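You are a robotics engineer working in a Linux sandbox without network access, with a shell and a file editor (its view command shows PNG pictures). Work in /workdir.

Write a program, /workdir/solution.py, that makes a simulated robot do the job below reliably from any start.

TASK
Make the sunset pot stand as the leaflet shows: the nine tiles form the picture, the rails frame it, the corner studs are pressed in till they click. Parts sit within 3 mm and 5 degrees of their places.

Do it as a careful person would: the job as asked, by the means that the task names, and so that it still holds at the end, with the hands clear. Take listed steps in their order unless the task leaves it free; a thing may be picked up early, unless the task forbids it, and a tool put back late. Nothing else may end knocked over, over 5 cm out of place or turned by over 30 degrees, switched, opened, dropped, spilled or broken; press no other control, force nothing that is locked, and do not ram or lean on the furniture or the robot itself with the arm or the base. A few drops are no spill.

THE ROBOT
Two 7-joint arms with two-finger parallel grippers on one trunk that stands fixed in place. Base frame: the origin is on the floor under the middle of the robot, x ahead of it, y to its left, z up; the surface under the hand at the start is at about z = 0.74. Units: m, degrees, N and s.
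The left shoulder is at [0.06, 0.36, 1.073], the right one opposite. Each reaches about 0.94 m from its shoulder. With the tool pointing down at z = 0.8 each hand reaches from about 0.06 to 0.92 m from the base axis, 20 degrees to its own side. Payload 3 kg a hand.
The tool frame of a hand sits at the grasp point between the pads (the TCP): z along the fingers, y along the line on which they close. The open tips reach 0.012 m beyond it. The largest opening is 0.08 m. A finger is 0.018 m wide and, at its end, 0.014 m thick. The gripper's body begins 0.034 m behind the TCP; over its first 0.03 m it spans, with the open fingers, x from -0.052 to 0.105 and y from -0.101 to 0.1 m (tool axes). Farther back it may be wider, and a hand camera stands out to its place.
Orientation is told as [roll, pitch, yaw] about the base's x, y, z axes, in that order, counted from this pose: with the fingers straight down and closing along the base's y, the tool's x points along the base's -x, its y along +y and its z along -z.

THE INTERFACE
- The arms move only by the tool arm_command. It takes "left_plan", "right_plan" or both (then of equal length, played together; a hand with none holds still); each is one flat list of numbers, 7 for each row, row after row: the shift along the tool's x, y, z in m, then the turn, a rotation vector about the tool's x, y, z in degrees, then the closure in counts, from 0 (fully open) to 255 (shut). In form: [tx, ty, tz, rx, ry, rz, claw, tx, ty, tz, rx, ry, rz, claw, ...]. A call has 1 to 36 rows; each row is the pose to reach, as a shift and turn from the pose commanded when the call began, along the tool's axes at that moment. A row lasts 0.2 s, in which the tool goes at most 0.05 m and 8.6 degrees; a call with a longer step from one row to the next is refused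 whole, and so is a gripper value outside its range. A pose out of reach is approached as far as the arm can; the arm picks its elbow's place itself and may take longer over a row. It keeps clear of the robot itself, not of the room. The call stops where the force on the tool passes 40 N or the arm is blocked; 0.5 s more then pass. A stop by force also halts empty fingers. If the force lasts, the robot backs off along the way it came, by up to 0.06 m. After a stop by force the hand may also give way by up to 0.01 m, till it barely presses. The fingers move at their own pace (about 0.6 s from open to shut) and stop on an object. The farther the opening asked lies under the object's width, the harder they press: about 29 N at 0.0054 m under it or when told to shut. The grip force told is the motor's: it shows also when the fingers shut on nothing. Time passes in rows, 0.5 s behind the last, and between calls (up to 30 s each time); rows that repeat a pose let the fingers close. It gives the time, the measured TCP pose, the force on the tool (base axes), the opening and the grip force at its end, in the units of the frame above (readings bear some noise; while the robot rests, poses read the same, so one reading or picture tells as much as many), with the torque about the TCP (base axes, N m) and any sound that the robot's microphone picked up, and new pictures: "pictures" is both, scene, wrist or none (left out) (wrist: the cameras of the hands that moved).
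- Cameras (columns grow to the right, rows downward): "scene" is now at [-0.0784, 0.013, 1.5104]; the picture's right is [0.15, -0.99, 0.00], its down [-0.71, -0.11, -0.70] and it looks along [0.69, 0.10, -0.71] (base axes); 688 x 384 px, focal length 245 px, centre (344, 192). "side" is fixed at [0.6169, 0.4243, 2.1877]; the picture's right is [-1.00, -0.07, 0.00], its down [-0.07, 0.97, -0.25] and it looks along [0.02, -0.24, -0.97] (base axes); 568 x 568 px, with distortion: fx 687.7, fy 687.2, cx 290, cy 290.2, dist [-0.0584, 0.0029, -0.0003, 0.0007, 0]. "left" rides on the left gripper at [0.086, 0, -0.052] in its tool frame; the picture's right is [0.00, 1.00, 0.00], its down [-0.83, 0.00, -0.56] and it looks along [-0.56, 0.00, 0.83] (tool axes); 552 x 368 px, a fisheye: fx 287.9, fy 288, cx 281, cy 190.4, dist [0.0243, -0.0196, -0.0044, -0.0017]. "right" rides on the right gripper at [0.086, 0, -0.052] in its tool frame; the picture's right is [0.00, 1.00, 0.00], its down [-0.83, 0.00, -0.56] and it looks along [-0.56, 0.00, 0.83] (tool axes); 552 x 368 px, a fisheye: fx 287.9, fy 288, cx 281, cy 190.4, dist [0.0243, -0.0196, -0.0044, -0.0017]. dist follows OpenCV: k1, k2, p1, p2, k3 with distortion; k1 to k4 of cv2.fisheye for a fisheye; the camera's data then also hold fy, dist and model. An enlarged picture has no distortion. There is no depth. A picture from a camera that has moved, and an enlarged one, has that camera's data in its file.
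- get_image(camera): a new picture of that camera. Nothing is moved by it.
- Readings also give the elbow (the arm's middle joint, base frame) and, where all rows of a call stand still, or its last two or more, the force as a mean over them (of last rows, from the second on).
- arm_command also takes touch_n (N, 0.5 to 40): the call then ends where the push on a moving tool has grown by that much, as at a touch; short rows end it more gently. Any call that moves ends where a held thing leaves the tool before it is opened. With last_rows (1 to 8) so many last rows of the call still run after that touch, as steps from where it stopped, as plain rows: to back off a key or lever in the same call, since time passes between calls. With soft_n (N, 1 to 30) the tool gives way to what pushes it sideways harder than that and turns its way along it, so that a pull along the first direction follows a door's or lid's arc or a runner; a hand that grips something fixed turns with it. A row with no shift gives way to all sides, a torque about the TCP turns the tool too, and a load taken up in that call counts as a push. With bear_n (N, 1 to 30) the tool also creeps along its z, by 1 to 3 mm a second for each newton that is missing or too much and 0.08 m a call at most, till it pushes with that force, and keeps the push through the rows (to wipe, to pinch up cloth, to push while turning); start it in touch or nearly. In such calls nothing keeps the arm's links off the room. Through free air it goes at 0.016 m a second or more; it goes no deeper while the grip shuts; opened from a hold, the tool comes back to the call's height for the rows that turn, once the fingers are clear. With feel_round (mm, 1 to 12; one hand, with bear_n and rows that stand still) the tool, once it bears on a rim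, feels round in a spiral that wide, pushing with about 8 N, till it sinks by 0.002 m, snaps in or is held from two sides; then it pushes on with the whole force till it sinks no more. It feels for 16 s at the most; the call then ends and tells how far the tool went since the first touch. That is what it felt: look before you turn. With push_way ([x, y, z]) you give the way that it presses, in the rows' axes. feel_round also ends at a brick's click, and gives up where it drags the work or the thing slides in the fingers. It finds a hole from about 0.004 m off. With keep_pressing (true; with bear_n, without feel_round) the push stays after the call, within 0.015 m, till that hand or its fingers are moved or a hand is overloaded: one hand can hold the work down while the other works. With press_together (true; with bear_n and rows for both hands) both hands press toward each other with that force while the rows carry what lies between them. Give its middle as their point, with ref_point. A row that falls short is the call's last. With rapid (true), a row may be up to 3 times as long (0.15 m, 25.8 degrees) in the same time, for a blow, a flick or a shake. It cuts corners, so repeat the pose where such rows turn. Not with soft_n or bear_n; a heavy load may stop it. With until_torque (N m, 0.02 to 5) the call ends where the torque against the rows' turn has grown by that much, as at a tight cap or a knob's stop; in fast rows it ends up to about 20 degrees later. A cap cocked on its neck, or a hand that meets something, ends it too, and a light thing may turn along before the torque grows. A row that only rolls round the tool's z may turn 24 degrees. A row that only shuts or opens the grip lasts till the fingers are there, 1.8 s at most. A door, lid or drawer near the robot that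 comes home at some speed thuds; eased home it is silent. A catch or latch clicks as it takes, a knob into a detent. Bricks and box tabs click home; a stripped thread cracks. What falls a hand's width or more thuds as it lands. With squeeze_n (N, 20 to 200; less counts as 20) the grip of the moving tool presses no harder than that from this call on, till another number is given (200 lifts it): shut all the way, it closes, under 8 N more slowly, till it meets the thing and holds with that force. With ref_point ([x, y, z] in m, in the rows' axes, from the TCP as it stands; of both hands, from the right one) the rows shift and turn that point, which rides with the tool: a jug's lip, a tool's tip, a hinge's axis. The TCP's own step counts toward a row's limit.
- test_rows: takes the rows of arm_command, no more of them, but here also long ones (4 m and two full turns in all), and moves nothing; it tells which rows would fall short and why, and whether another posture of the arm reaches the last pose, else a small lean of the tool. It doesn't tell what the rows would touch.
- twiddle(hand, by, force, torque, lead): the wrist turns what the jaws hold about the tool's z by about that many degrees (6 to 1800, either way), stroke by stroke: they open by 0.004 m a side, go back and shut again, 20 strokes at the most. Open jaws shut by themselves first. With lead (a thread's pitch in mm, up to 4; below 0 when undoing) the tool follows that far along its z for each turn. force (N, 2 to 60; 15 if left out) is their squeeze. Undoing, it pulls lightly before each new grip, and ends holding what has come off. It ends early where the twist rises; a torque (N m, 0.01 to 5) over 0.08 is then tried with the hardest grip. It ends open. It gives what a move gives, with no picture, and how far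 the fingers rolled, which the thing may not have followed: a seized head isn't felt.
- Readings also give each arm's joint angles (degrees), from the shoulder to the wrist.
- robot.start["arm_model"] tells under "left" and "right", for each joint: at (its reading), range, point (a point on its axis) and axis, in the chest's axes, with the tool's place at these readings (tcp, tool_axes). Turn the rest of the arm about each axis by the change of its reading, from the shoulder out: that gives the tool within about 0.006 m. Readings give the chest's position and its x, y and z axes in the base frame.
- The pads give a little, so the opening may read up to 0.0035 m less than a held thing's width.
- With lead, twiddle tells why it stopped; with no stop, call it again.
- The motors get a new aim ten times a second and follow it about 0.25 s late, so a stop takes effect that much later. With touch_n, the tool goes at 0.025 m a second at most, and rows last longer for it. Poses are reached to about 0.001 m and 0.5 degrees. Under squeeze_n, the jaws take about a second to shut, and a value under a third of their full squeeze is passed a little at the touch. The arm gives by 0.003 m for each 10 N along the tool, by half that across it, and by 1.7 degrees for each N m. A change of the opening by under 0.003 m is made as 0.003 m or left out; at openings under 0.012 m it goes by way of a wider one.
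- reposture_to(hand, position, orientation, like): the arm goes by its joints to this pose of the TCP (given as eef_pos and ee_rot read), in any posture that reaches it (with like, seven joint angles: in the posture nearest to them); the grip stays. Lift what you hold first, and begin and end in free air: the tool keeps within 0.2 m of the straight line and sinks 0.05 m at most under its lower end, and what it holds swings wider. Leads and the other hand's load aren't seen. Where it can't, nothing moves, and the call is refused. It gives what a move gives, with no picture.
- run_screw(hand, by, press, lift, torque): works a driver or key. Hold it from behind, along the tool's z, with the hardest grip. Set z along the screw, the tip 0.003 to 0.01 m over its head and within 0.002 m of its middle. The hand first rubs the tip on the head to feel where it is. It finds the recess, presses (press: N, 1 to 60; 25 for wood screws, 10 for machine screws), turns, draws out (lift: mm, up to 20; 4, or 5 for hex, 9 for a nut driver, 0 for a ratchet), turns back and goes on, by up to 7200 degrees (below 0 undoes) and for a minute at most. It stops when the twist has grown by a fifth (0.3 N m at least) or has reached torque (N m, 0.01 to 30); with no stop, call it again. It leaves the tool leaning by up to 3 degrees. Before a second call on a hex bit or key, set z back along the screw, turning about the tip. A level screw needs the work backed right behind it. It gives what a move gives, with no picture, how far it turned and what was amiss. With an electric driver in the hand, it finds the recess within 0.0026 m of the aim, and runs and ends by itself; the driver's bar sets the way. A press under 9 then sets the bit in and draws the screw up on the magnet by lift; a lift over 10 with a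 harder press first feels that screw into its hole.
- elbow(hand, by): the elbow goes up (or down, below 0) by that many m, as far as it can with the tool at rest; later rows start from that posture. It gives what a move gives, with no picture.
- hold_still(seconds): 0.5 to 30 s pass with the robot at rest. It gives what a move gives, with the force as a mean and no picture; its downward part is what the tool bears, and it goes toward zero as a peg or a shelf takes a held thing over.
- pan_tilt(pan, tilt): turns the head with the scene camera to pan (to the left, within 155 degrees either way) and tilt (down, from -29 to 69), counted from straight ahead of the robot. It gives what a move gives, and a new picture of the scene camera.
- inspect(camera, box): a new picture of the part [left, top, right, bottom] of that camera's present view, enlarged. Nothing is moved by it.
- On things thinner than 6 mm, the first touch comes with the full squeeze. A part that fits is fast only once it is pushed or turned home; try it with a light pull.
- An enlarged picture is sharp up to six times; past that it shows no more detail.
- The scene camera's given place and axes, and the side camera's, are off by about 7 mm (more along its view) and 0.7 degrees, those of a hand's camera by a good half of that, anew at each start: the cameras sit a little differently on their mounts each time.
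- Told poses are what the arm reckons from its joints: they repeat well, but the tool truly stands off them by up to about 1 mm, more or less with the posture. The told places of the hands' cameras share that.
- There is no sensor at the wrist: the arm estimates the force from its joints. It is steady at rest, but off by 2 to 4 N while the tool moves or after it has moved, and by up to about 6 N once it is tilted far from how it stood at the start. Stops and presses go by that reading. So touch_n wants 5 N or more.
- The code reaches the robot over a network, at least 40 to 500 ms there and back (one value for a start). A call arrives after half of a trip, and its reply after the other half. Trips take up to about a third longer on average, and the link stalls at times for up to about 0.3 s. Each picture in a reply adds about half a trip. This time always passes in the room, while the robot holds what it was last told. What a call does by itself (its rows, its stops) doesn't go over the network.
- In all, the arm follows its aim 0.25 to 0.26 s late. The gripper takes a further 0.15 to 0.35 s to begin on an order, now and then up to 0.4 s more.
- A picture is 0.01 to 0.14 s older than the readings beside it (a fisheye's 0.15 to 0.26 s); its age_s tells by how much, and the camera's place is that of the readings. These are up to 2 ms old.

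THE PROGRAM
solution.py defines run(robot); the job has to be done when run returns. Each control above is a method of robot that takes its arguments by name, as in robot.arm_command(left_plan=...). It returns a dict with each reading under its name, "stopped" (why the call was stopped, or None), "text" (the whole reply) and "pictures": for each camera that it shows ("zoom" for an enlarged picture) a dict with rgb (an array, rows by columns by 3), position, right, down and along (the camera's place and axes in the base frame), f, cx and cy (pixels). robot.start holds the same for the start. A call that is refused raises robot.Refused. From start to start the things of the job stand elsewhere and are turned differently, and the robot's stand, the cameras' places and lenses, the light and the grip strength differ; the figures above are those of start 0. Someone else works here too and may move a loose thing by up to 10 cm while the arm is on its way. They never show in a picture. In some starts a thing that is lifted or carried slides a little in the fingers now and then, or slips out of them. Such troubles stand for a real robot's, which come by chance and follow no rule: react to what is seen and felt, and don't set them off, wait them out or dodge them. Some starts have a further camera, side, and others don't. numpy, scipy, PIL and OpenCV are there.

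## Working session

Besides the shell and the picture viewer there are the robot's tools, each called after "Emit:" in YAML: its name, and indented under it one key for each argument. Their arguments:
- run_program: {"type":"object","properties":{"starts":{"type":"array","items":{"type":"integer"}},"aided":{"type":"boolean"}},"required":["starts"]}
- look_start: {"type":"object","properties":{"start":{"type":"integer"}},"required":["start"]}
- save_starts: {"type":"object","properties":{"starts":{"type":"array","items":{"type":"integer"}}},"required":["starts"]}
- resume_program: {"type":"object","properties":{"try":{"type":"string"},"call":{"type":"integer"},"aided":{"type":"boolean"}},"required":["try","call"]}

Start 0 reads:
time: 0.0
left_eef_pos: [0.4788, 0.2914, 1.0421]
left_ee_rot: [0.0, 0.1, 0.0]
left_force: [0.0, 0.0, 0.0]
left_torque: [0.0, 0.0, 0.0]
left_finger_gap: 0.08
left_grasp_force: 0.1
left_joint angles: [3.8, -19.4, 5.3, 143.8, 2.1, 55.6, 7.6]
left_elbow: [0.0321, 0.354, 1.398]
right_eef_pos: [0.654, -0.233, 1.0604]
right_ee_rot: [0.1, 0.2, -0.1]
right_force: [0.0, 0.0, 0.0]
right_torque: [0.0, 0.0, 0.0]
right_finger_gap: 0.08
right_grasp_force: 0.0
right_joint angles: [7.6, 10.8, 4.7, 106.2, -0.8, 63.2, 12.8]
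right_elbow: [0.198, -0.3349, 1.3678]
chest position: [0.0001, -0.0, 1.0731]
chest axes: [[1.0, 0.0, 0.0], [0.0, 1.0, 0.0], [0.0, 0.0, 1.0]]
head pan, tilt: [8.6, 45.6]
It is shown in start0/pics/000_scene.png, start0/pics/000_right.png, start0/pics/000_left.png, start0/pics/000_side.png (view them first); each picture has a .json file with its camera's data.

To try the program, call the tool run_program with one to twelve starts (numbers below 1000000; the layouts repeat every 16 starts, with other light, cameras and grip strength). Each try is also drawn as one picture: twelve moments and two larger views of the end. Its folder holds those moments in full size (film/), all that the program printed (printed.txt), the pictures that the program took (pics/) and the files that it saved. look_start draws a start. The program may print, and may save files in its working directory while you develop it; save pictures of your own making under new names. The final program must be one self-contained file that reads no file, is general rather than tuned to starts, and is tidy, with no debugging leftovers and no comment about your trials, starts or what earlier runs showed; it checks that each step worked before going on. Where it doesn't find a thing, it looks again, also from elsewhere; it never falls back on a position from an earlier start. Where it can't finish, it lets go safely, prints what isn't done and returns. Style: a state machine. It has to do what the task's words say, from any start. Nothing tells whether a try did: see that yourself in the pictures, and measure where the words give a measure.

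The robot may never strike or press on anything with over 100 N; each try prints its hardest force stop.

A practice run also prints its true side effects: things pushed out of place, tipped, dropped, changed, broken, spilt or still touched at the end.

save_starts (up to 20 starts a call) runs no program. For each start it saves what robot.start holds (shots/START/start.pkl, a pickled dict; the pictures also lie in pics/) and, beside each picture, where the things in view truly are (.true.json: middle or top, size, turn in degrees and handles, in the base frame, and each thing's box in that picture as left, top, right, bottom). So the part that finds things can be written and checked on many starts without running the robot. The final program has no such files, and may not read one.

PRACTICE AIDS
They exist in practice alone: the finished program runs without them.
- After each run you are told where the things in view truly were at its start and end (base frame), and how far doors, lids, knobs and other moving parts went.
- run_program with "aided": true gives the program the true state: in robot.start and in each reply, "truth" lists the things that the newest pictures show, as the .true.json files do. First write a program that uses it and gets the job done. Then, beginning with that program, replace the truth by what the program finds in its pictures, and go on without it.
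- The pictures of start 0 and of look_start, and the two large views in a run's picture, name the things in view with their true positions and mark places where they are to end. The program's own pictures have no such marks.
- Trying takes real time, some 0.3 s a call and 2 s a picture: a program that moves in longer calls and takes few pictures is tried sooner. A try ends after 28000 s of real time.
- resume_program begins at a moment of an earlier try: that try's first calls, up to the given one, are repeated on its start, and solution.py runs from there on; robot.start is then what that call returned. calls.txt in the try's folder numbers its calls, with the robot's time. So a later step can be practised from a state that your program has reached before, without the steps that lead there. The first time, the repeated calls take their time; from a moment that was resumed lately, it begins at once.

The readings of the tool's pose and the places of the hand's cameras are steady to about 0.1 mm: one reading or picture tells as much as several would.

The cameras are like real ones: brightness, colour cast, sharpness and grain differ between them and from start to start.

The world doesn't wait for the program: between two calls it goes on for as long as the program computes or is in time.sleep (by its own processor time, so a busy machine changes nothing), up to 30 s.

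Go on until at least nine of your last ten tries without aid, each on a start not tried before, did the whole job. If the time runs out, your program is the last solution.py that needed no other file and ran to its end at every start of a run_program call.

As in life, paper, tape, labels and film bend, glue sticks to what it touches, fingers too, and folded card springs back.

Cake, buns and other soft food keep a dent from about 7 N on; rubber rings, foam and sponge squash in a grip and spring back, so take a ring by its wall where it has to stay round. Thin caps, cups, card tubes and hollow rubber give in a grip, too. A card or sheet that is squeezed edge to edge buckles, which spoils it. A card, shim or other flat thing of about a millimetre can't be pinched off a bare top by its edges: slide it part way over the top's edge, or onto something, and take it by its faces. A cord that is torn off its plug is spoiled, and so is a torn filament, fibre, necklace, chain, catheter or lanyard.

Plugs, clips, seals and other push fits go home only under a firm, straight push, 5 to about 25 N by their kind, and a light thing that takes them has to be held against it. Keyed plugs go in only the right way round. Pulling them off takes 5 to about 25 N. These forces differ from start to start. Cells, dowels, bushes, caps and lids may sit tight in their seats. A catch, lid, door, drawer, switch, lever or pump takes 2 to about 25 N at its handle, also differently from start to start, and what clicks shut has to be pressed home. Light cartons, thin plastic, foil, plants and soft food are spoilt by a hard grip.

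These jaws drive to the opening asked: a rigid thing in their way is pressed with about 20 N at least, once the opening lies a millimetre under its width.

```bash
cd /workdir; ls -laR . | head -50; for f in start0/pics/*.json; do echo $f; cat $f; echo; done; nproc; free -g; python3 -c "import cv2, numpy, scipy; print(cv2.__version__, numpy.__version__, scipy.__version__)"
```

```text
.:
total 16
drwxr-xr-x  4 agent agent 4096 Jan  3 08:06 .
drwxr-xr-x 22 root  root  4096 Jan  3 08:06 ..
drwxr-xr-x  2 agent agent 4096 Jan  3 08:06 pics
drwxr-xr-x  3 agent agent 4096 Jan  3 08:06 start0

./pics:
total 8
drwxr-xr-x 2 agent agent 4096 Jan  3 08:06 .
drwxr-xr-x 4 agent agent 4096 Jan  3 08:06 ..

./start0:
total 12
drwxr-xr-x 3 agent agent 4096 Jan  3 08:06 .
drwxr-xr-x 4 agent agent 4096 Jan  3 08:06 ..
drwxr-xr-x 2 agent agent 4096 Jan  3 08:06 pics

./start0/pics:
total 1328
drwxr-xr-x 2 agent agent   4096 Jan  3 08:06 .
drwxr-xr-x 3 agent agent   4096 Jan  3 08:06 ..
-rw-r--r-- 1 agent agent    275 Jan  1  1970 000_left.json
-rw-r--r-- 1 agent agent 273345 Jan  1  1970 000_left.png
-rw-r--r-- 1 agent agent    269 Jan  1  1970 000_right.json
-rw-r--r-- 1 agent agent 303870 Jan  1  1970 000_right.png
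-rw-r--r-- 1 agent agent    195 Jan  1  1970 000_scene.json
-rw-r--r-- 1 agent agent 342260 Jan  1  1970 000_scene.png
-rw-r--r-- 1 agent agent    277 Jan  1  1970 000_side.json
-rw-r--r-- 1 agent agent 406895 Jan  1  1970 000_side.png
start0/pics/000_left.json
{"position": [0.3921, 0.2909, 1.0941], "right": [-0.0004, 1.0, -0.0007], "down": [0.8274, 0.0007, 0.5616], "along": [0.5616, -0.0003, -0.8274], "f": 287.9, "cx": 281.0, "cy": 190.4, "fy": 288.0, "dist": [0.0243, -0.0196, -0.0044, -0.0017], "model": "fisheye", "age_s": 0.234}
start0/pics/000_right.json
{"position": [0.5668, -0.233, 1.1134], "right": [0.0026, 1.0, 0.0023], "down": [0.828, -0.0035, 0.5607], "along": [0.5607, 0.0005, -0.828], "f": 287.9, "cx": 281.0, "cy": 190.4, "fy": 288.0, "dist": [0.0243, -0.0196, -0.0044, -0.0017], "model": "fisheye", "age_s": 0.2}
start0/pics/000_scene.json
{"position": [-0.0784, 0.013, 1.5104], "right": [0.15, -0.9887, 0.0], "down": [-0.7058, -0.1071, -0.7002], "along": [0.6923, 0.105, -0.7139], "f": 245.1, "cx": 344.0, "cy": 192.0, "age_s": 0.089}
start0/pics/000_side.json
{"position": [0.6169, 0.4243, 2.1877], "right": [-0.9974, -0.0725, 0.0], "down": [-0.0703, 0.9668, -0.2457], "along": [0.0178, -0.245, -0.9694], "f": 687.7, "cx": 290.0, "cy": 290.2, "fy": 687.2, "dist": [-0.0584, 0.0029, -0.0003, 0.0007, 0], "model": "radial", "age_s": 0.113}
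2
               total        used        free      shared  buff/cache   available
Mem:               3           0           3           0           0           3
Swap:              0           0           0
4.12.0 2.3.5 1.16.1
```

View /workdir/start0/pics/000_scene.png

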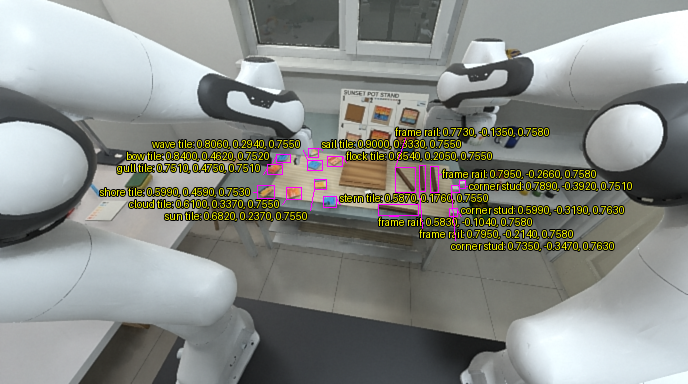

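View /workdir/start0/pics/000_right.png

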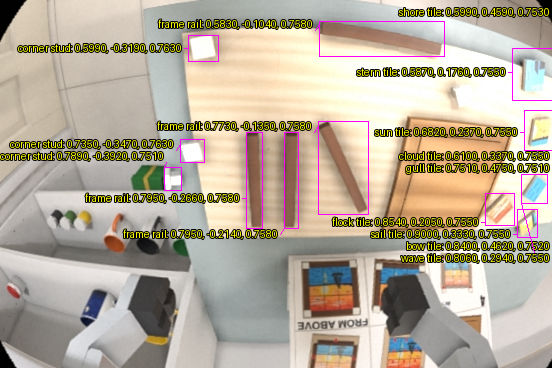

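View /workdir/start0/pics/000_left.png

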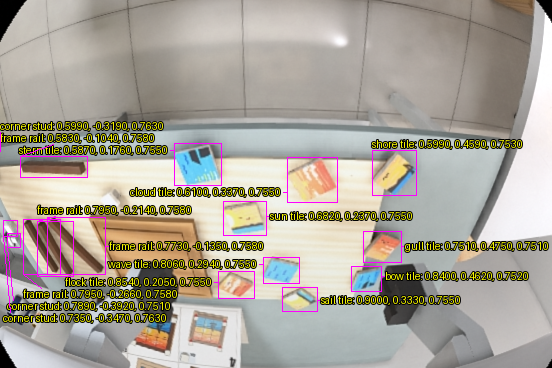

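View /workdir/start0/pics/000_side.png

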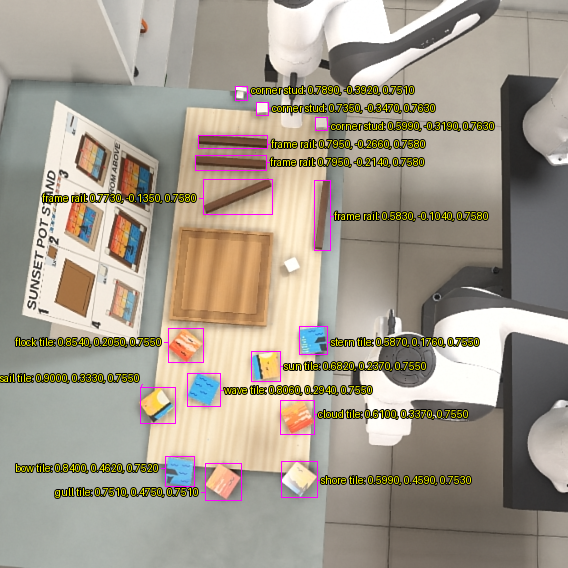

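Emit:
save_starts:
  starts: [0,1,2,3,4,5,6,7,8,9,10,11,12,13,14,15]

```text
shots/0: start.pkl, pics/000_scene.true.json, pics/000_right.true.json, pics/000_left.true.json, pics/000_side.true.json
shots/1: start.pkl, pics/000_scene.true.json, pics/000_right.true.json, pics/000_left.true.json, pics/000_side.true.json
shots/2: start.pkl, pics/000_scene.true.json, pics/000_right.true.json, pics/000_left.true.json, pics/000_side.true.json
shots/3: start.pkl, pics/000_scene.true.json, pics/000_right.true.json, pics/000_left.true.json, pics/000_side.true.json
shots/4: start.pkl, pics/000_scene.true.json, pics/000_right.true.json, pics/000_left.true.json, pics/000_side.true.json
shots/5: start.pkl, pics/000_scene.true.json, pics/000_right.true.json, pics/000_left.true.json, pics/000_side.true.json
shots/6: start.pkl, pics/000_scene.true.json, pics/000_right.true.json, pics/000_left.true.json, pics/000_side.true.json
shots/7: start.pkl, pics/000_scene.true.json, pics/000_right.true.json, pics/000_left.true.json, pics/000_side.true.json
shots/8: start.pkl, pics/000_scene.true.json, pics/000_right.true.json, pics/000_left.true.json, pics/000_side.true.json
shots/9: start.pkl, pics/000_scene.true.json, pics/000_right.true.json, pics/000_left.true.json, pics/000_side.true.json
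shots/10: start.pkl, pics/000_scene.true.json, pics/000_right.true.json, pics/000_left.true.json, pics/000_side.true.json
shots/11: start.pkl, pics/000_scene.true.json, pics/000_right.true.json, pics/000_left.true.json, pics/000_side.true.json
shots/12: start.pkl, pics/000_scene.true.json, pics/000_right.true.json, pics/000_left.true.json, pics/000_side.true.json
shots/13: start.pkl, pics/000_scene.true.json, pics/000_right.true.json, pics/000_left.true.json, pics/000_side.true.json
shots/14: start.pkl, pics/000_scene.true.json, pics/000_right.true.json, pics/000_left.true.json, pics/000_side.true.json
shots/15: start.pkl, pics/000_scene.true.json, pics/000_right.true.json, pics/000_left.true.json, pics/000_side.true.json
```

```bash
cd /workdir; ls -R shots/0; cat shots/0/pics/000_side.true.json; python3 -c "
import pickle
s=pickle.load(open('shots/0/start.pkl','rb'))
for k,v in s.items():
    if k=='pictures':
        for c,p in v.items(): print(c,{a:(b if a!='rgb' else b.shape) for a,b in p.items()})
    else: print(k,repr(v))
"
```

```text
shots/0:
pics
start.pkl

shots/0/pics:
000_left.json
000_left.png
000_left.true.json
000_right.json
000_right.png
000_right.true.json
000_scene.json
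000_scene.png
000_scene.true.json
000_side.json
000_side.png
000_side.true.json
{"time_s": 0.0, "things": [{"name": "gull tile", "centre": [0.751, 0.475, 0.751], "size": [0.052, 0.052, 0.01], "yaw": 60.0, "tilt": 10, "foot_top_z": [0.74, 0.762], "box": [205, 463, 241, 500]}, {"name": "cloud tile", "centre": [0.61, 0.337, 0.755], "size": [0.052, 0.052, 0.01], "yaw": 31.0, "tilt": 0, "foot_top_z": [0.75, 0.76], "box": [280, 400, 314, 434]}, {"name": "flock tile", "centre": [0.854, 0.205, 0.755], "size": [0.052, 0.052, 0.01], "yaw": -35.0, "tilt": 0, "foot_top_z": [0.75, 0.76], "box": [168, 328, 203, 362]}, {"name": "shore tile", "centre": [0.599, 0.459, 0.753], "size": [0.052, 0.052, 0.01], "yaw": 146.0, "tilt": 13, "foot_top_z": [0.74, 0.766], "box": [281, 461, 317, 497]}, {"name": "sail tile", "centre": [0.9, 0.333, 0.755], "size": [0.052, 0.052, 0.01], "yaw": -139.0, "tilt": 0, "foot_top_z": [0.75, 0.76], "box": [140, 387, 175, 423]}, {"name": "sun tile", "centre": [0.682, 0.237, 0.755], "size": [0.052, 0.052, 0.01], "yaw": 103.0, "tilt": 0, "foot_top_z": [0.75, 0.76], "box": [251, 351, 280, 381]}, {"name": "bow tile", "centre": [0.84, 0.462, 0.752], "size": [0.052, 0.052, 0.01], "yaw": -4.0, "tilt": 15, "foot_top_z": [0.74, 0.764], "box": [165, 456, 194, 486]}, {"name": "stern tile", "centre": [0.587, 0.176, 0.755], "size": [0.052, 0.052, 0.01], "yaw": 12.0, "tilt": 0, "foot_top_z": [0.75, 0.76], "box": [299, 326, 327, 354]}, {"name": "wave tile", "centre": [0.806, 0.294, 0.755], "size": [0.052, 0.052, 0.01], "yaw": -19.0, "tilt": 0, "foot_top_z": [0.75, 0.76], "box": [187, 373, 220, 406]}, {"name": "frame rail", "centre": [0.583, -0.104, 0.758], "size": [0.157, 0.016, 0.016], "yaw": 87.0, "tilt": 0, "foot_top_z": [0.75, 0.766], "box": [314, 180, 330, 250]}, {"name": "frame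 rail", "centre": [0.773, -0.135, 0.758], "size": [0.157, 0.016, 0.016], "yaw": 28.0, "tilt": 0, "foot_top_z": [0.75, 0.766], "box": [203, 179, 272, 214]}, {"name": "frame rail", "centre": [0.795, -0.214, 0.758], "size": [0.157, 0.016, 0.016], "yaw": 0.0, "tilt": 0, "foot_top_z": [0.75, 0.766], "box": [195, 155, 266, 170]}, {"name": "frame rail", "centre": [0.795, -0.266, 0.758], "size": [0.157, 0.016, 0.016], "yaw": 0.0, "tilt": 0, "foot_top_z": [0.75, 0.766], "box": [198, 135, 267, 148]}, {"name": "corner stud", "centre": [0.599, -0.319, 0.763], "size": [0.026, 0.026, 0.026], "yaw": 96.0, "tilt": 0, "foot_top_z": [0.75, 0.775], "box": [315, 117, 327, 130]}, {"name": "corner stud", "centre": [0.789, -0.392, 0.751], "size": [0.026, 0.026, 0.026], "yaw": 173.0, "tilt": 72, "foot_top_z": [0.735, 0.768], "box": [235, 86, 247, 100]}, {"name": "corner stud", "centre": [0.735, -0.347, 0.763], "size": [0.026, 0.026, 0.026], "yaw": 97.0, "tilt": 0, "foot_top_z": [0.75, 0.775], "box": [256, 102, 268, 115]}]}stopped None
text 'time: 0.0\nleft_eef_pos: [0.4788, 0.2914, 1.0421]\nleft_ee_rot: [0.0, 0.1, 0.0]\nleft_force: [0.0, 0.0, 0.0]\nleft_torque: [0.0, 0.0, 0.0]\nleft_finger_gap: 0.08\nleft_grasp_force: 0.1\nleft_joint angles: [3.8, -19.4, 5.3, 143.8, 2.1, 55.6, 7.6]\nleft_elbow: [0.0321, 0.354, 1.398]\nright_eef_pos: [0.654, -0.233, 1.0604]\nright_ee_rot: [0.1, 0.2, -0.1]\nright_force: [0.0, 0.0, 0.0]\nright_torque: [0.0, 0.0, 0.0]\nright_finger_gap: 0.08\nright_grasp_force: 0.0\nright_joint angles: [7.6, 10.8, 4.7, 106.2, -0.8, 63.2, 12.8]\nright_elbow: [0.198, -0.3349, 1.3678]\nchest position: [0.0001, -0.0, 1.0731]\nchest axes: [[1.0, 0.0, 0.0], [0.0, 1.0, 0.0], [0.0, 0.0, 1.0]]\nhead pan, tilt: [8.6, 45.6]'
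time 0.0
left_eef_pos [0.4788, 0.2914, 1.0421]
left_ee_rot [0.0, 0.1, 0.0]
left_force [0.0, 0.0, 0.0]
left_torque [0.0, 0.0, 0.0]
left_finger_gap 0.08
left_grasp_force 0.1
left_joint angles [3.8, -19.4, 5.3, 143.8, 2.1, 55.6, 7.6]
left_elbow [0.0321, 0.354, 1.398]
right_eef_pos [0.654, -0.233, 1.0604]
right_ee_rot [0.1, 0.2, -0.1]
right_force [0.0, 0.0, 0.0]
right_torque [0.0, 0.0, 0.0]
right_finger_gap 0.08
right_grasp_force 0.0
right_joint angles [7.6, 10.8, 4.7, 106.2, -0.8, 63.2, 12.8]
right_elbow [0.198, -0.3349, 1.3678]
chest position [0.0001, -0.0, 1.0731]
chest axes [[1.0, 0.0, 0.0], [0.0, 1.0, 0.0], [0.0, 0.0, 1.0]]
head pan, tilt [8.6, 45.6]
scene {'position': array([-0.0784,  0.013 ,  1.5104]), 'right': array([ 0.15  , -0.9887,  0.    ]), 'down': array([-0.7058, -0.1071, -0.7002]), 'along': array([ 0.6923,  0.105 , -0.7139]), 'f': 245.1, 'cx': 344.0, 'cy': 192.0, 'age_s': 0.089, 'rgb': (384, 688, 3)}
right {'position': array([ 0.5668, -0.233 ,  1.1134]), 'right': array([0.0026, 1.    , 0.0023]), 'down': array([ 0.828 , -0.0035,  0.5607]), 'along': array([ 5.607e-01,  5.000e-04, -8.280e-01]), 'f': 287.9, 'cx': 281.0, 'cy': 190.4, 'fy': 288.0, 'dist': array([ 0.0243, -0.0196, -0.0044, -0.0017]), 'model': 'fisheye', 'age_s': 0.2, 'rgb': (368, 552, 3)}
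left {'position': array([0.3921, 0.2909, 1.0941]), 'right': array([-4.e-04,  1.e+00, -7.e-04]), 'down': array([8.274e-01, 7.000e-04, 5.616e-01]), 'along': array([ 5.616e-01, -3.000e-04, -8.274e-01]), 'f': 287.9, 'cx': 281.0, 'cy': 190.4, 'fy': 288.0, 'dist': array([ 0.0243, -0.0196, -0.0044, -0.0017]), 'model': 'fisheye', 'age_s': 0.234, 'rgb': (368, 552, 3)}
side {'position': array([0.6169, 0.4243, 2.1877]), 'right': array([-0.9974, -0.0725,  0.    ]), 'down': array([-0.0703,  0.9668, -0.2457]), 'along': array([ 0.0178, -0.245 , -0.9694]), 'f': 687.7, 'cx': 290.0, 'cy': 290.2, 'fy': 687.2, 'dist': array([-0.0584,  0.0029, -0.0003,  0.0007,  0.    ]), 'model': 'radial', 'age_s': 0.113, 'rgb': (568, 568, 3)}
arm_model {'left': {'at': [3.83, -19.37, 5.29, 143.75, 2.14, 55.65, 7.64], 'range': [[-164.0, 164.0], [-99.0, 99.0], [-164.0, 164.0], [6.0, 174.0], [-164.0, 164.0], [-33.0, 179.0], [-209.0, 119.0]], 'point': [[0.06, 0.36, 0.0], [0.06, 0.36, 0.0], [-0.0446, 0.367, 0.2981], [0.0322, 0.3542, 0.3254], [0.3919, 0.303, 0.1762], [0.3919, 0.303, 0.1762], [0.479, 0.2914, 0.0691]], 'axis': [[0.0, 0.0, -1.0], [0.0668, 0.9978, 0.0], [0.331, -0.0222, -0.9434], [0.1532, 0.9877, 0.0306], [-0.8175, 0.1093, 0.5655], [0.1324, 0.9912, -0.0002], [0.0015, 0.0, 1.0]], 'slides': [False, False, False, False, False, False, False], 'tcp': [0.4788, 0.2914, -0.0309], 'tool_axes': [[-1.0, -0.0005, 0.0015], [-0.0005, 1.0, 0.0], [-0.0015, 0.0, -1.0]]}, 'right': {'at': [7.58, 10.81, 4.75, 106.16, -0.8, 63.2, 12.75], 'range': [[-164.0, 164.0], [-99.0, 99.0], [-164.0, 164.0], [6.0, 174.0], [-164.0, 164.0], [-33.0, 179.0], [-209.0, 119.0]], 'point': [[0.06, -0.36, 0.0], [0.06, -0.36, 0.0], [0.1187, -0.3522, 0.3104], [0.1979, -0.3348, 0.295], [0.5686, -0.2527, 0.1946], [0.5686, -0.2527, 0.1946], [0.6542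, -0.2332, 0.0874]], 'axis': [[0.0, 0.0, 1.0], [-0.132, 0.9913, 0.0], [0.1859, 0.0247, 0.9823], [-0.2121, 0.9771, 0.0155], [0.8697, 0.196, -0.453], [-0.2183, 0.9759, 0.0031], [-0.003, 0.0025, -1.0]], 'slides': [False, False, False, False, False, False, False], 'tcp': [0.6539, -0.2329, -0.0126], 'tool_axes': [[-1.0, 0.0025, 0.003], [0.0025, 1.0, 0.0025], [-0.003, 0.0025, -1.0]]}}
```

```bash
cd /workdir; mkdir -p v; python3 -c "
import pickle,numpy as np,cv2
for g in range(4):
    ims=[]
    for i in range(4*g,4*g+4):
        s=pickle.load(open(f'shots/{i}/start.pkl','rb'))
        print(i,list(s['pictures']), [s['pictures'][c]['rgb'].shape for c in s['pictures']], s['left_eef_pos'], s['right_eef_pos'], s['chest position'])
        im=cv2.resize(s['pictures']['side']['rgb'][...,::-1],(760,760))
        ims.append(im)
    cv2.imwrite(f'v/side{g}.png',np.vstack([np.hstack(ims[:2]),np.hstack(ims[2:])]))
"
```

```text
0 ['scene', 'right', 'left', 'side'] [(384, 688, 3), (368, 552, 3), (368, 552, 3), (568, 568, 3)] [0.4788, 0.2914, 1.0421] [0.654, -0.233, 1.0604] [0.0001, -0.0, 1.0731]
1 ['scene', 'right', 'left', 'side'] [(384, 688, 3), (368, 552, 3), (368, 552, 3), (568, 568, 3)] [0.4083, 0.3926, 1.0942] [0.6653, -0.1311, 1.0125] [0.0, 0.0001, 1.073]
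2 ['scene', 'right', 'left', 'side'] [(384, 688, 3), (368, 552, 3), (368, 552, 3), (568, 568, 3)] [0.5502, 0.2399, 1.0904] [0.5585, -0.2245, 1.0421] [0.0, 0.0, 1.073]
3 ['scene', 'right', 'left', 'side'] [(384, 688, 3), (368, 552, 3), (368, 552, 3), (568, 568, 3)] [0.4614, 0.2522, 1.0128] [0.6078, -0.2425, 1.0393] [-0.0002, -0.0003, 1.0729]
4 ['scene', 'right', 'left', 'side'] [(384, 688, 3), (368, 552, 3), (368, 552, 3), (568, 568, 3)] [0.4094, 0.309, 1.0188] [0.6493, -0.181, 1.0134] [0.0001, 0.0002, 1.0728]
5 ['scene', 'right', 'left', 'side'] [(384, 688, 3), (368, 552, 3), (368, 552, 3), (568, 568, 3)] [0.6557, 0.1879, 1.0415] [0.5899, -0.3371, 1.0021] [0.0, -0.0001, 1.0729]
6 ['scene', 'right', 'left', 'side'] [(384, 688, 3), (368, 552, 3), (368, 552, 3), (568, 568, 3)] [0.5849, 0.3722, 1.0023] [0.6222, -0.1752, 1.0715] [-0.0, -0.0002, 1.0729]
7 ['scene', 'right', 'left', 'side'] [(384, 688, 3), (368, 552, 3), (368, 552, 3), (568, 568, 3)] [0.5911, 0.3408, 0.9926] [0.6376, -0.1693, 1.065] [0.0001, -0.0001, 1.0731]
8 ['scene', 'right', 'left', 'side'] [(384, 688, 3), (368, 552, 3), (368, 552, 3), (568, 568, 3)] [0.537, 0.2952, 1.0218] [0.6037, -0.2755, 1.0431] [-0.0001, 0.0001, 1.0733]
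9 ['scene', 'right', 'left', 'side'] [(384, 688, 3), (368, 552, 3), (368, 552, 3), (568, 568, 3)] [0.5312, 0.3168, 1.0207] [0.648, -0.1816, 1.0874] [-0.0001, 0.0001, 1.0729]
10 ['scene', 'right', 'left', 'side'] [(384, 688, 3), (368, 552, 3), (368, 552, 3), (568, 568, 3)] [0.5138, 0.2039, 1.0618] [0.49, -0.1961, 0.9909] [-0.0001, 0.0, 1.0728]
11 ['scene', 'right', 'left', 'side'] [(384, 688, 3), (368, 552, 3), (368, 552, 3), (568, 568, 3)] [0.6412, 0.207, 1.0595] [0.5507, -0.2264, 1.0127] [0.0001, -0.0, 1.0729]
12 ['scene', 'right', 'left', 'side'] [(384, 688, 3), (368, 552, 3), (368, 552, 3), (568, 568, 3)] [0.5495, 0.2597, 1.0249] [0.3852, -0.6258, 0.9892] [-0.0001, -0.0001, 1.073]
13 ['scene', 'right', 'left', 'side'] [(384, 688, 3), (368, 552, 3), (368, 552, 3), (568, 568, 3)] [0.5464, 0.4091, 1.0784] [0.5716, -0.19, 1.0223] [-0.0001, -0.0001, 1.0729]
14 ['scene', 'right', 'left', 'side'] [(384, 688, 3), (368, 552, 3), (368, 552, 3), (568, 568, 3)] [0.5016, 0.23, 1.0798] [0.5817, -0.1907, 1.0401] [0.0, -0.0, 1.0731]
15 ['scene', 'right', 'left', 'side'] [(384, 688, 3), (368, 552, 3), (368, 552, 3), (568, 568, 3)] [0.5112, 0.4422, 1.0625] [0.5727, -0.1162, 1.023] [0.0001, 0.0, 1.0731]
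```

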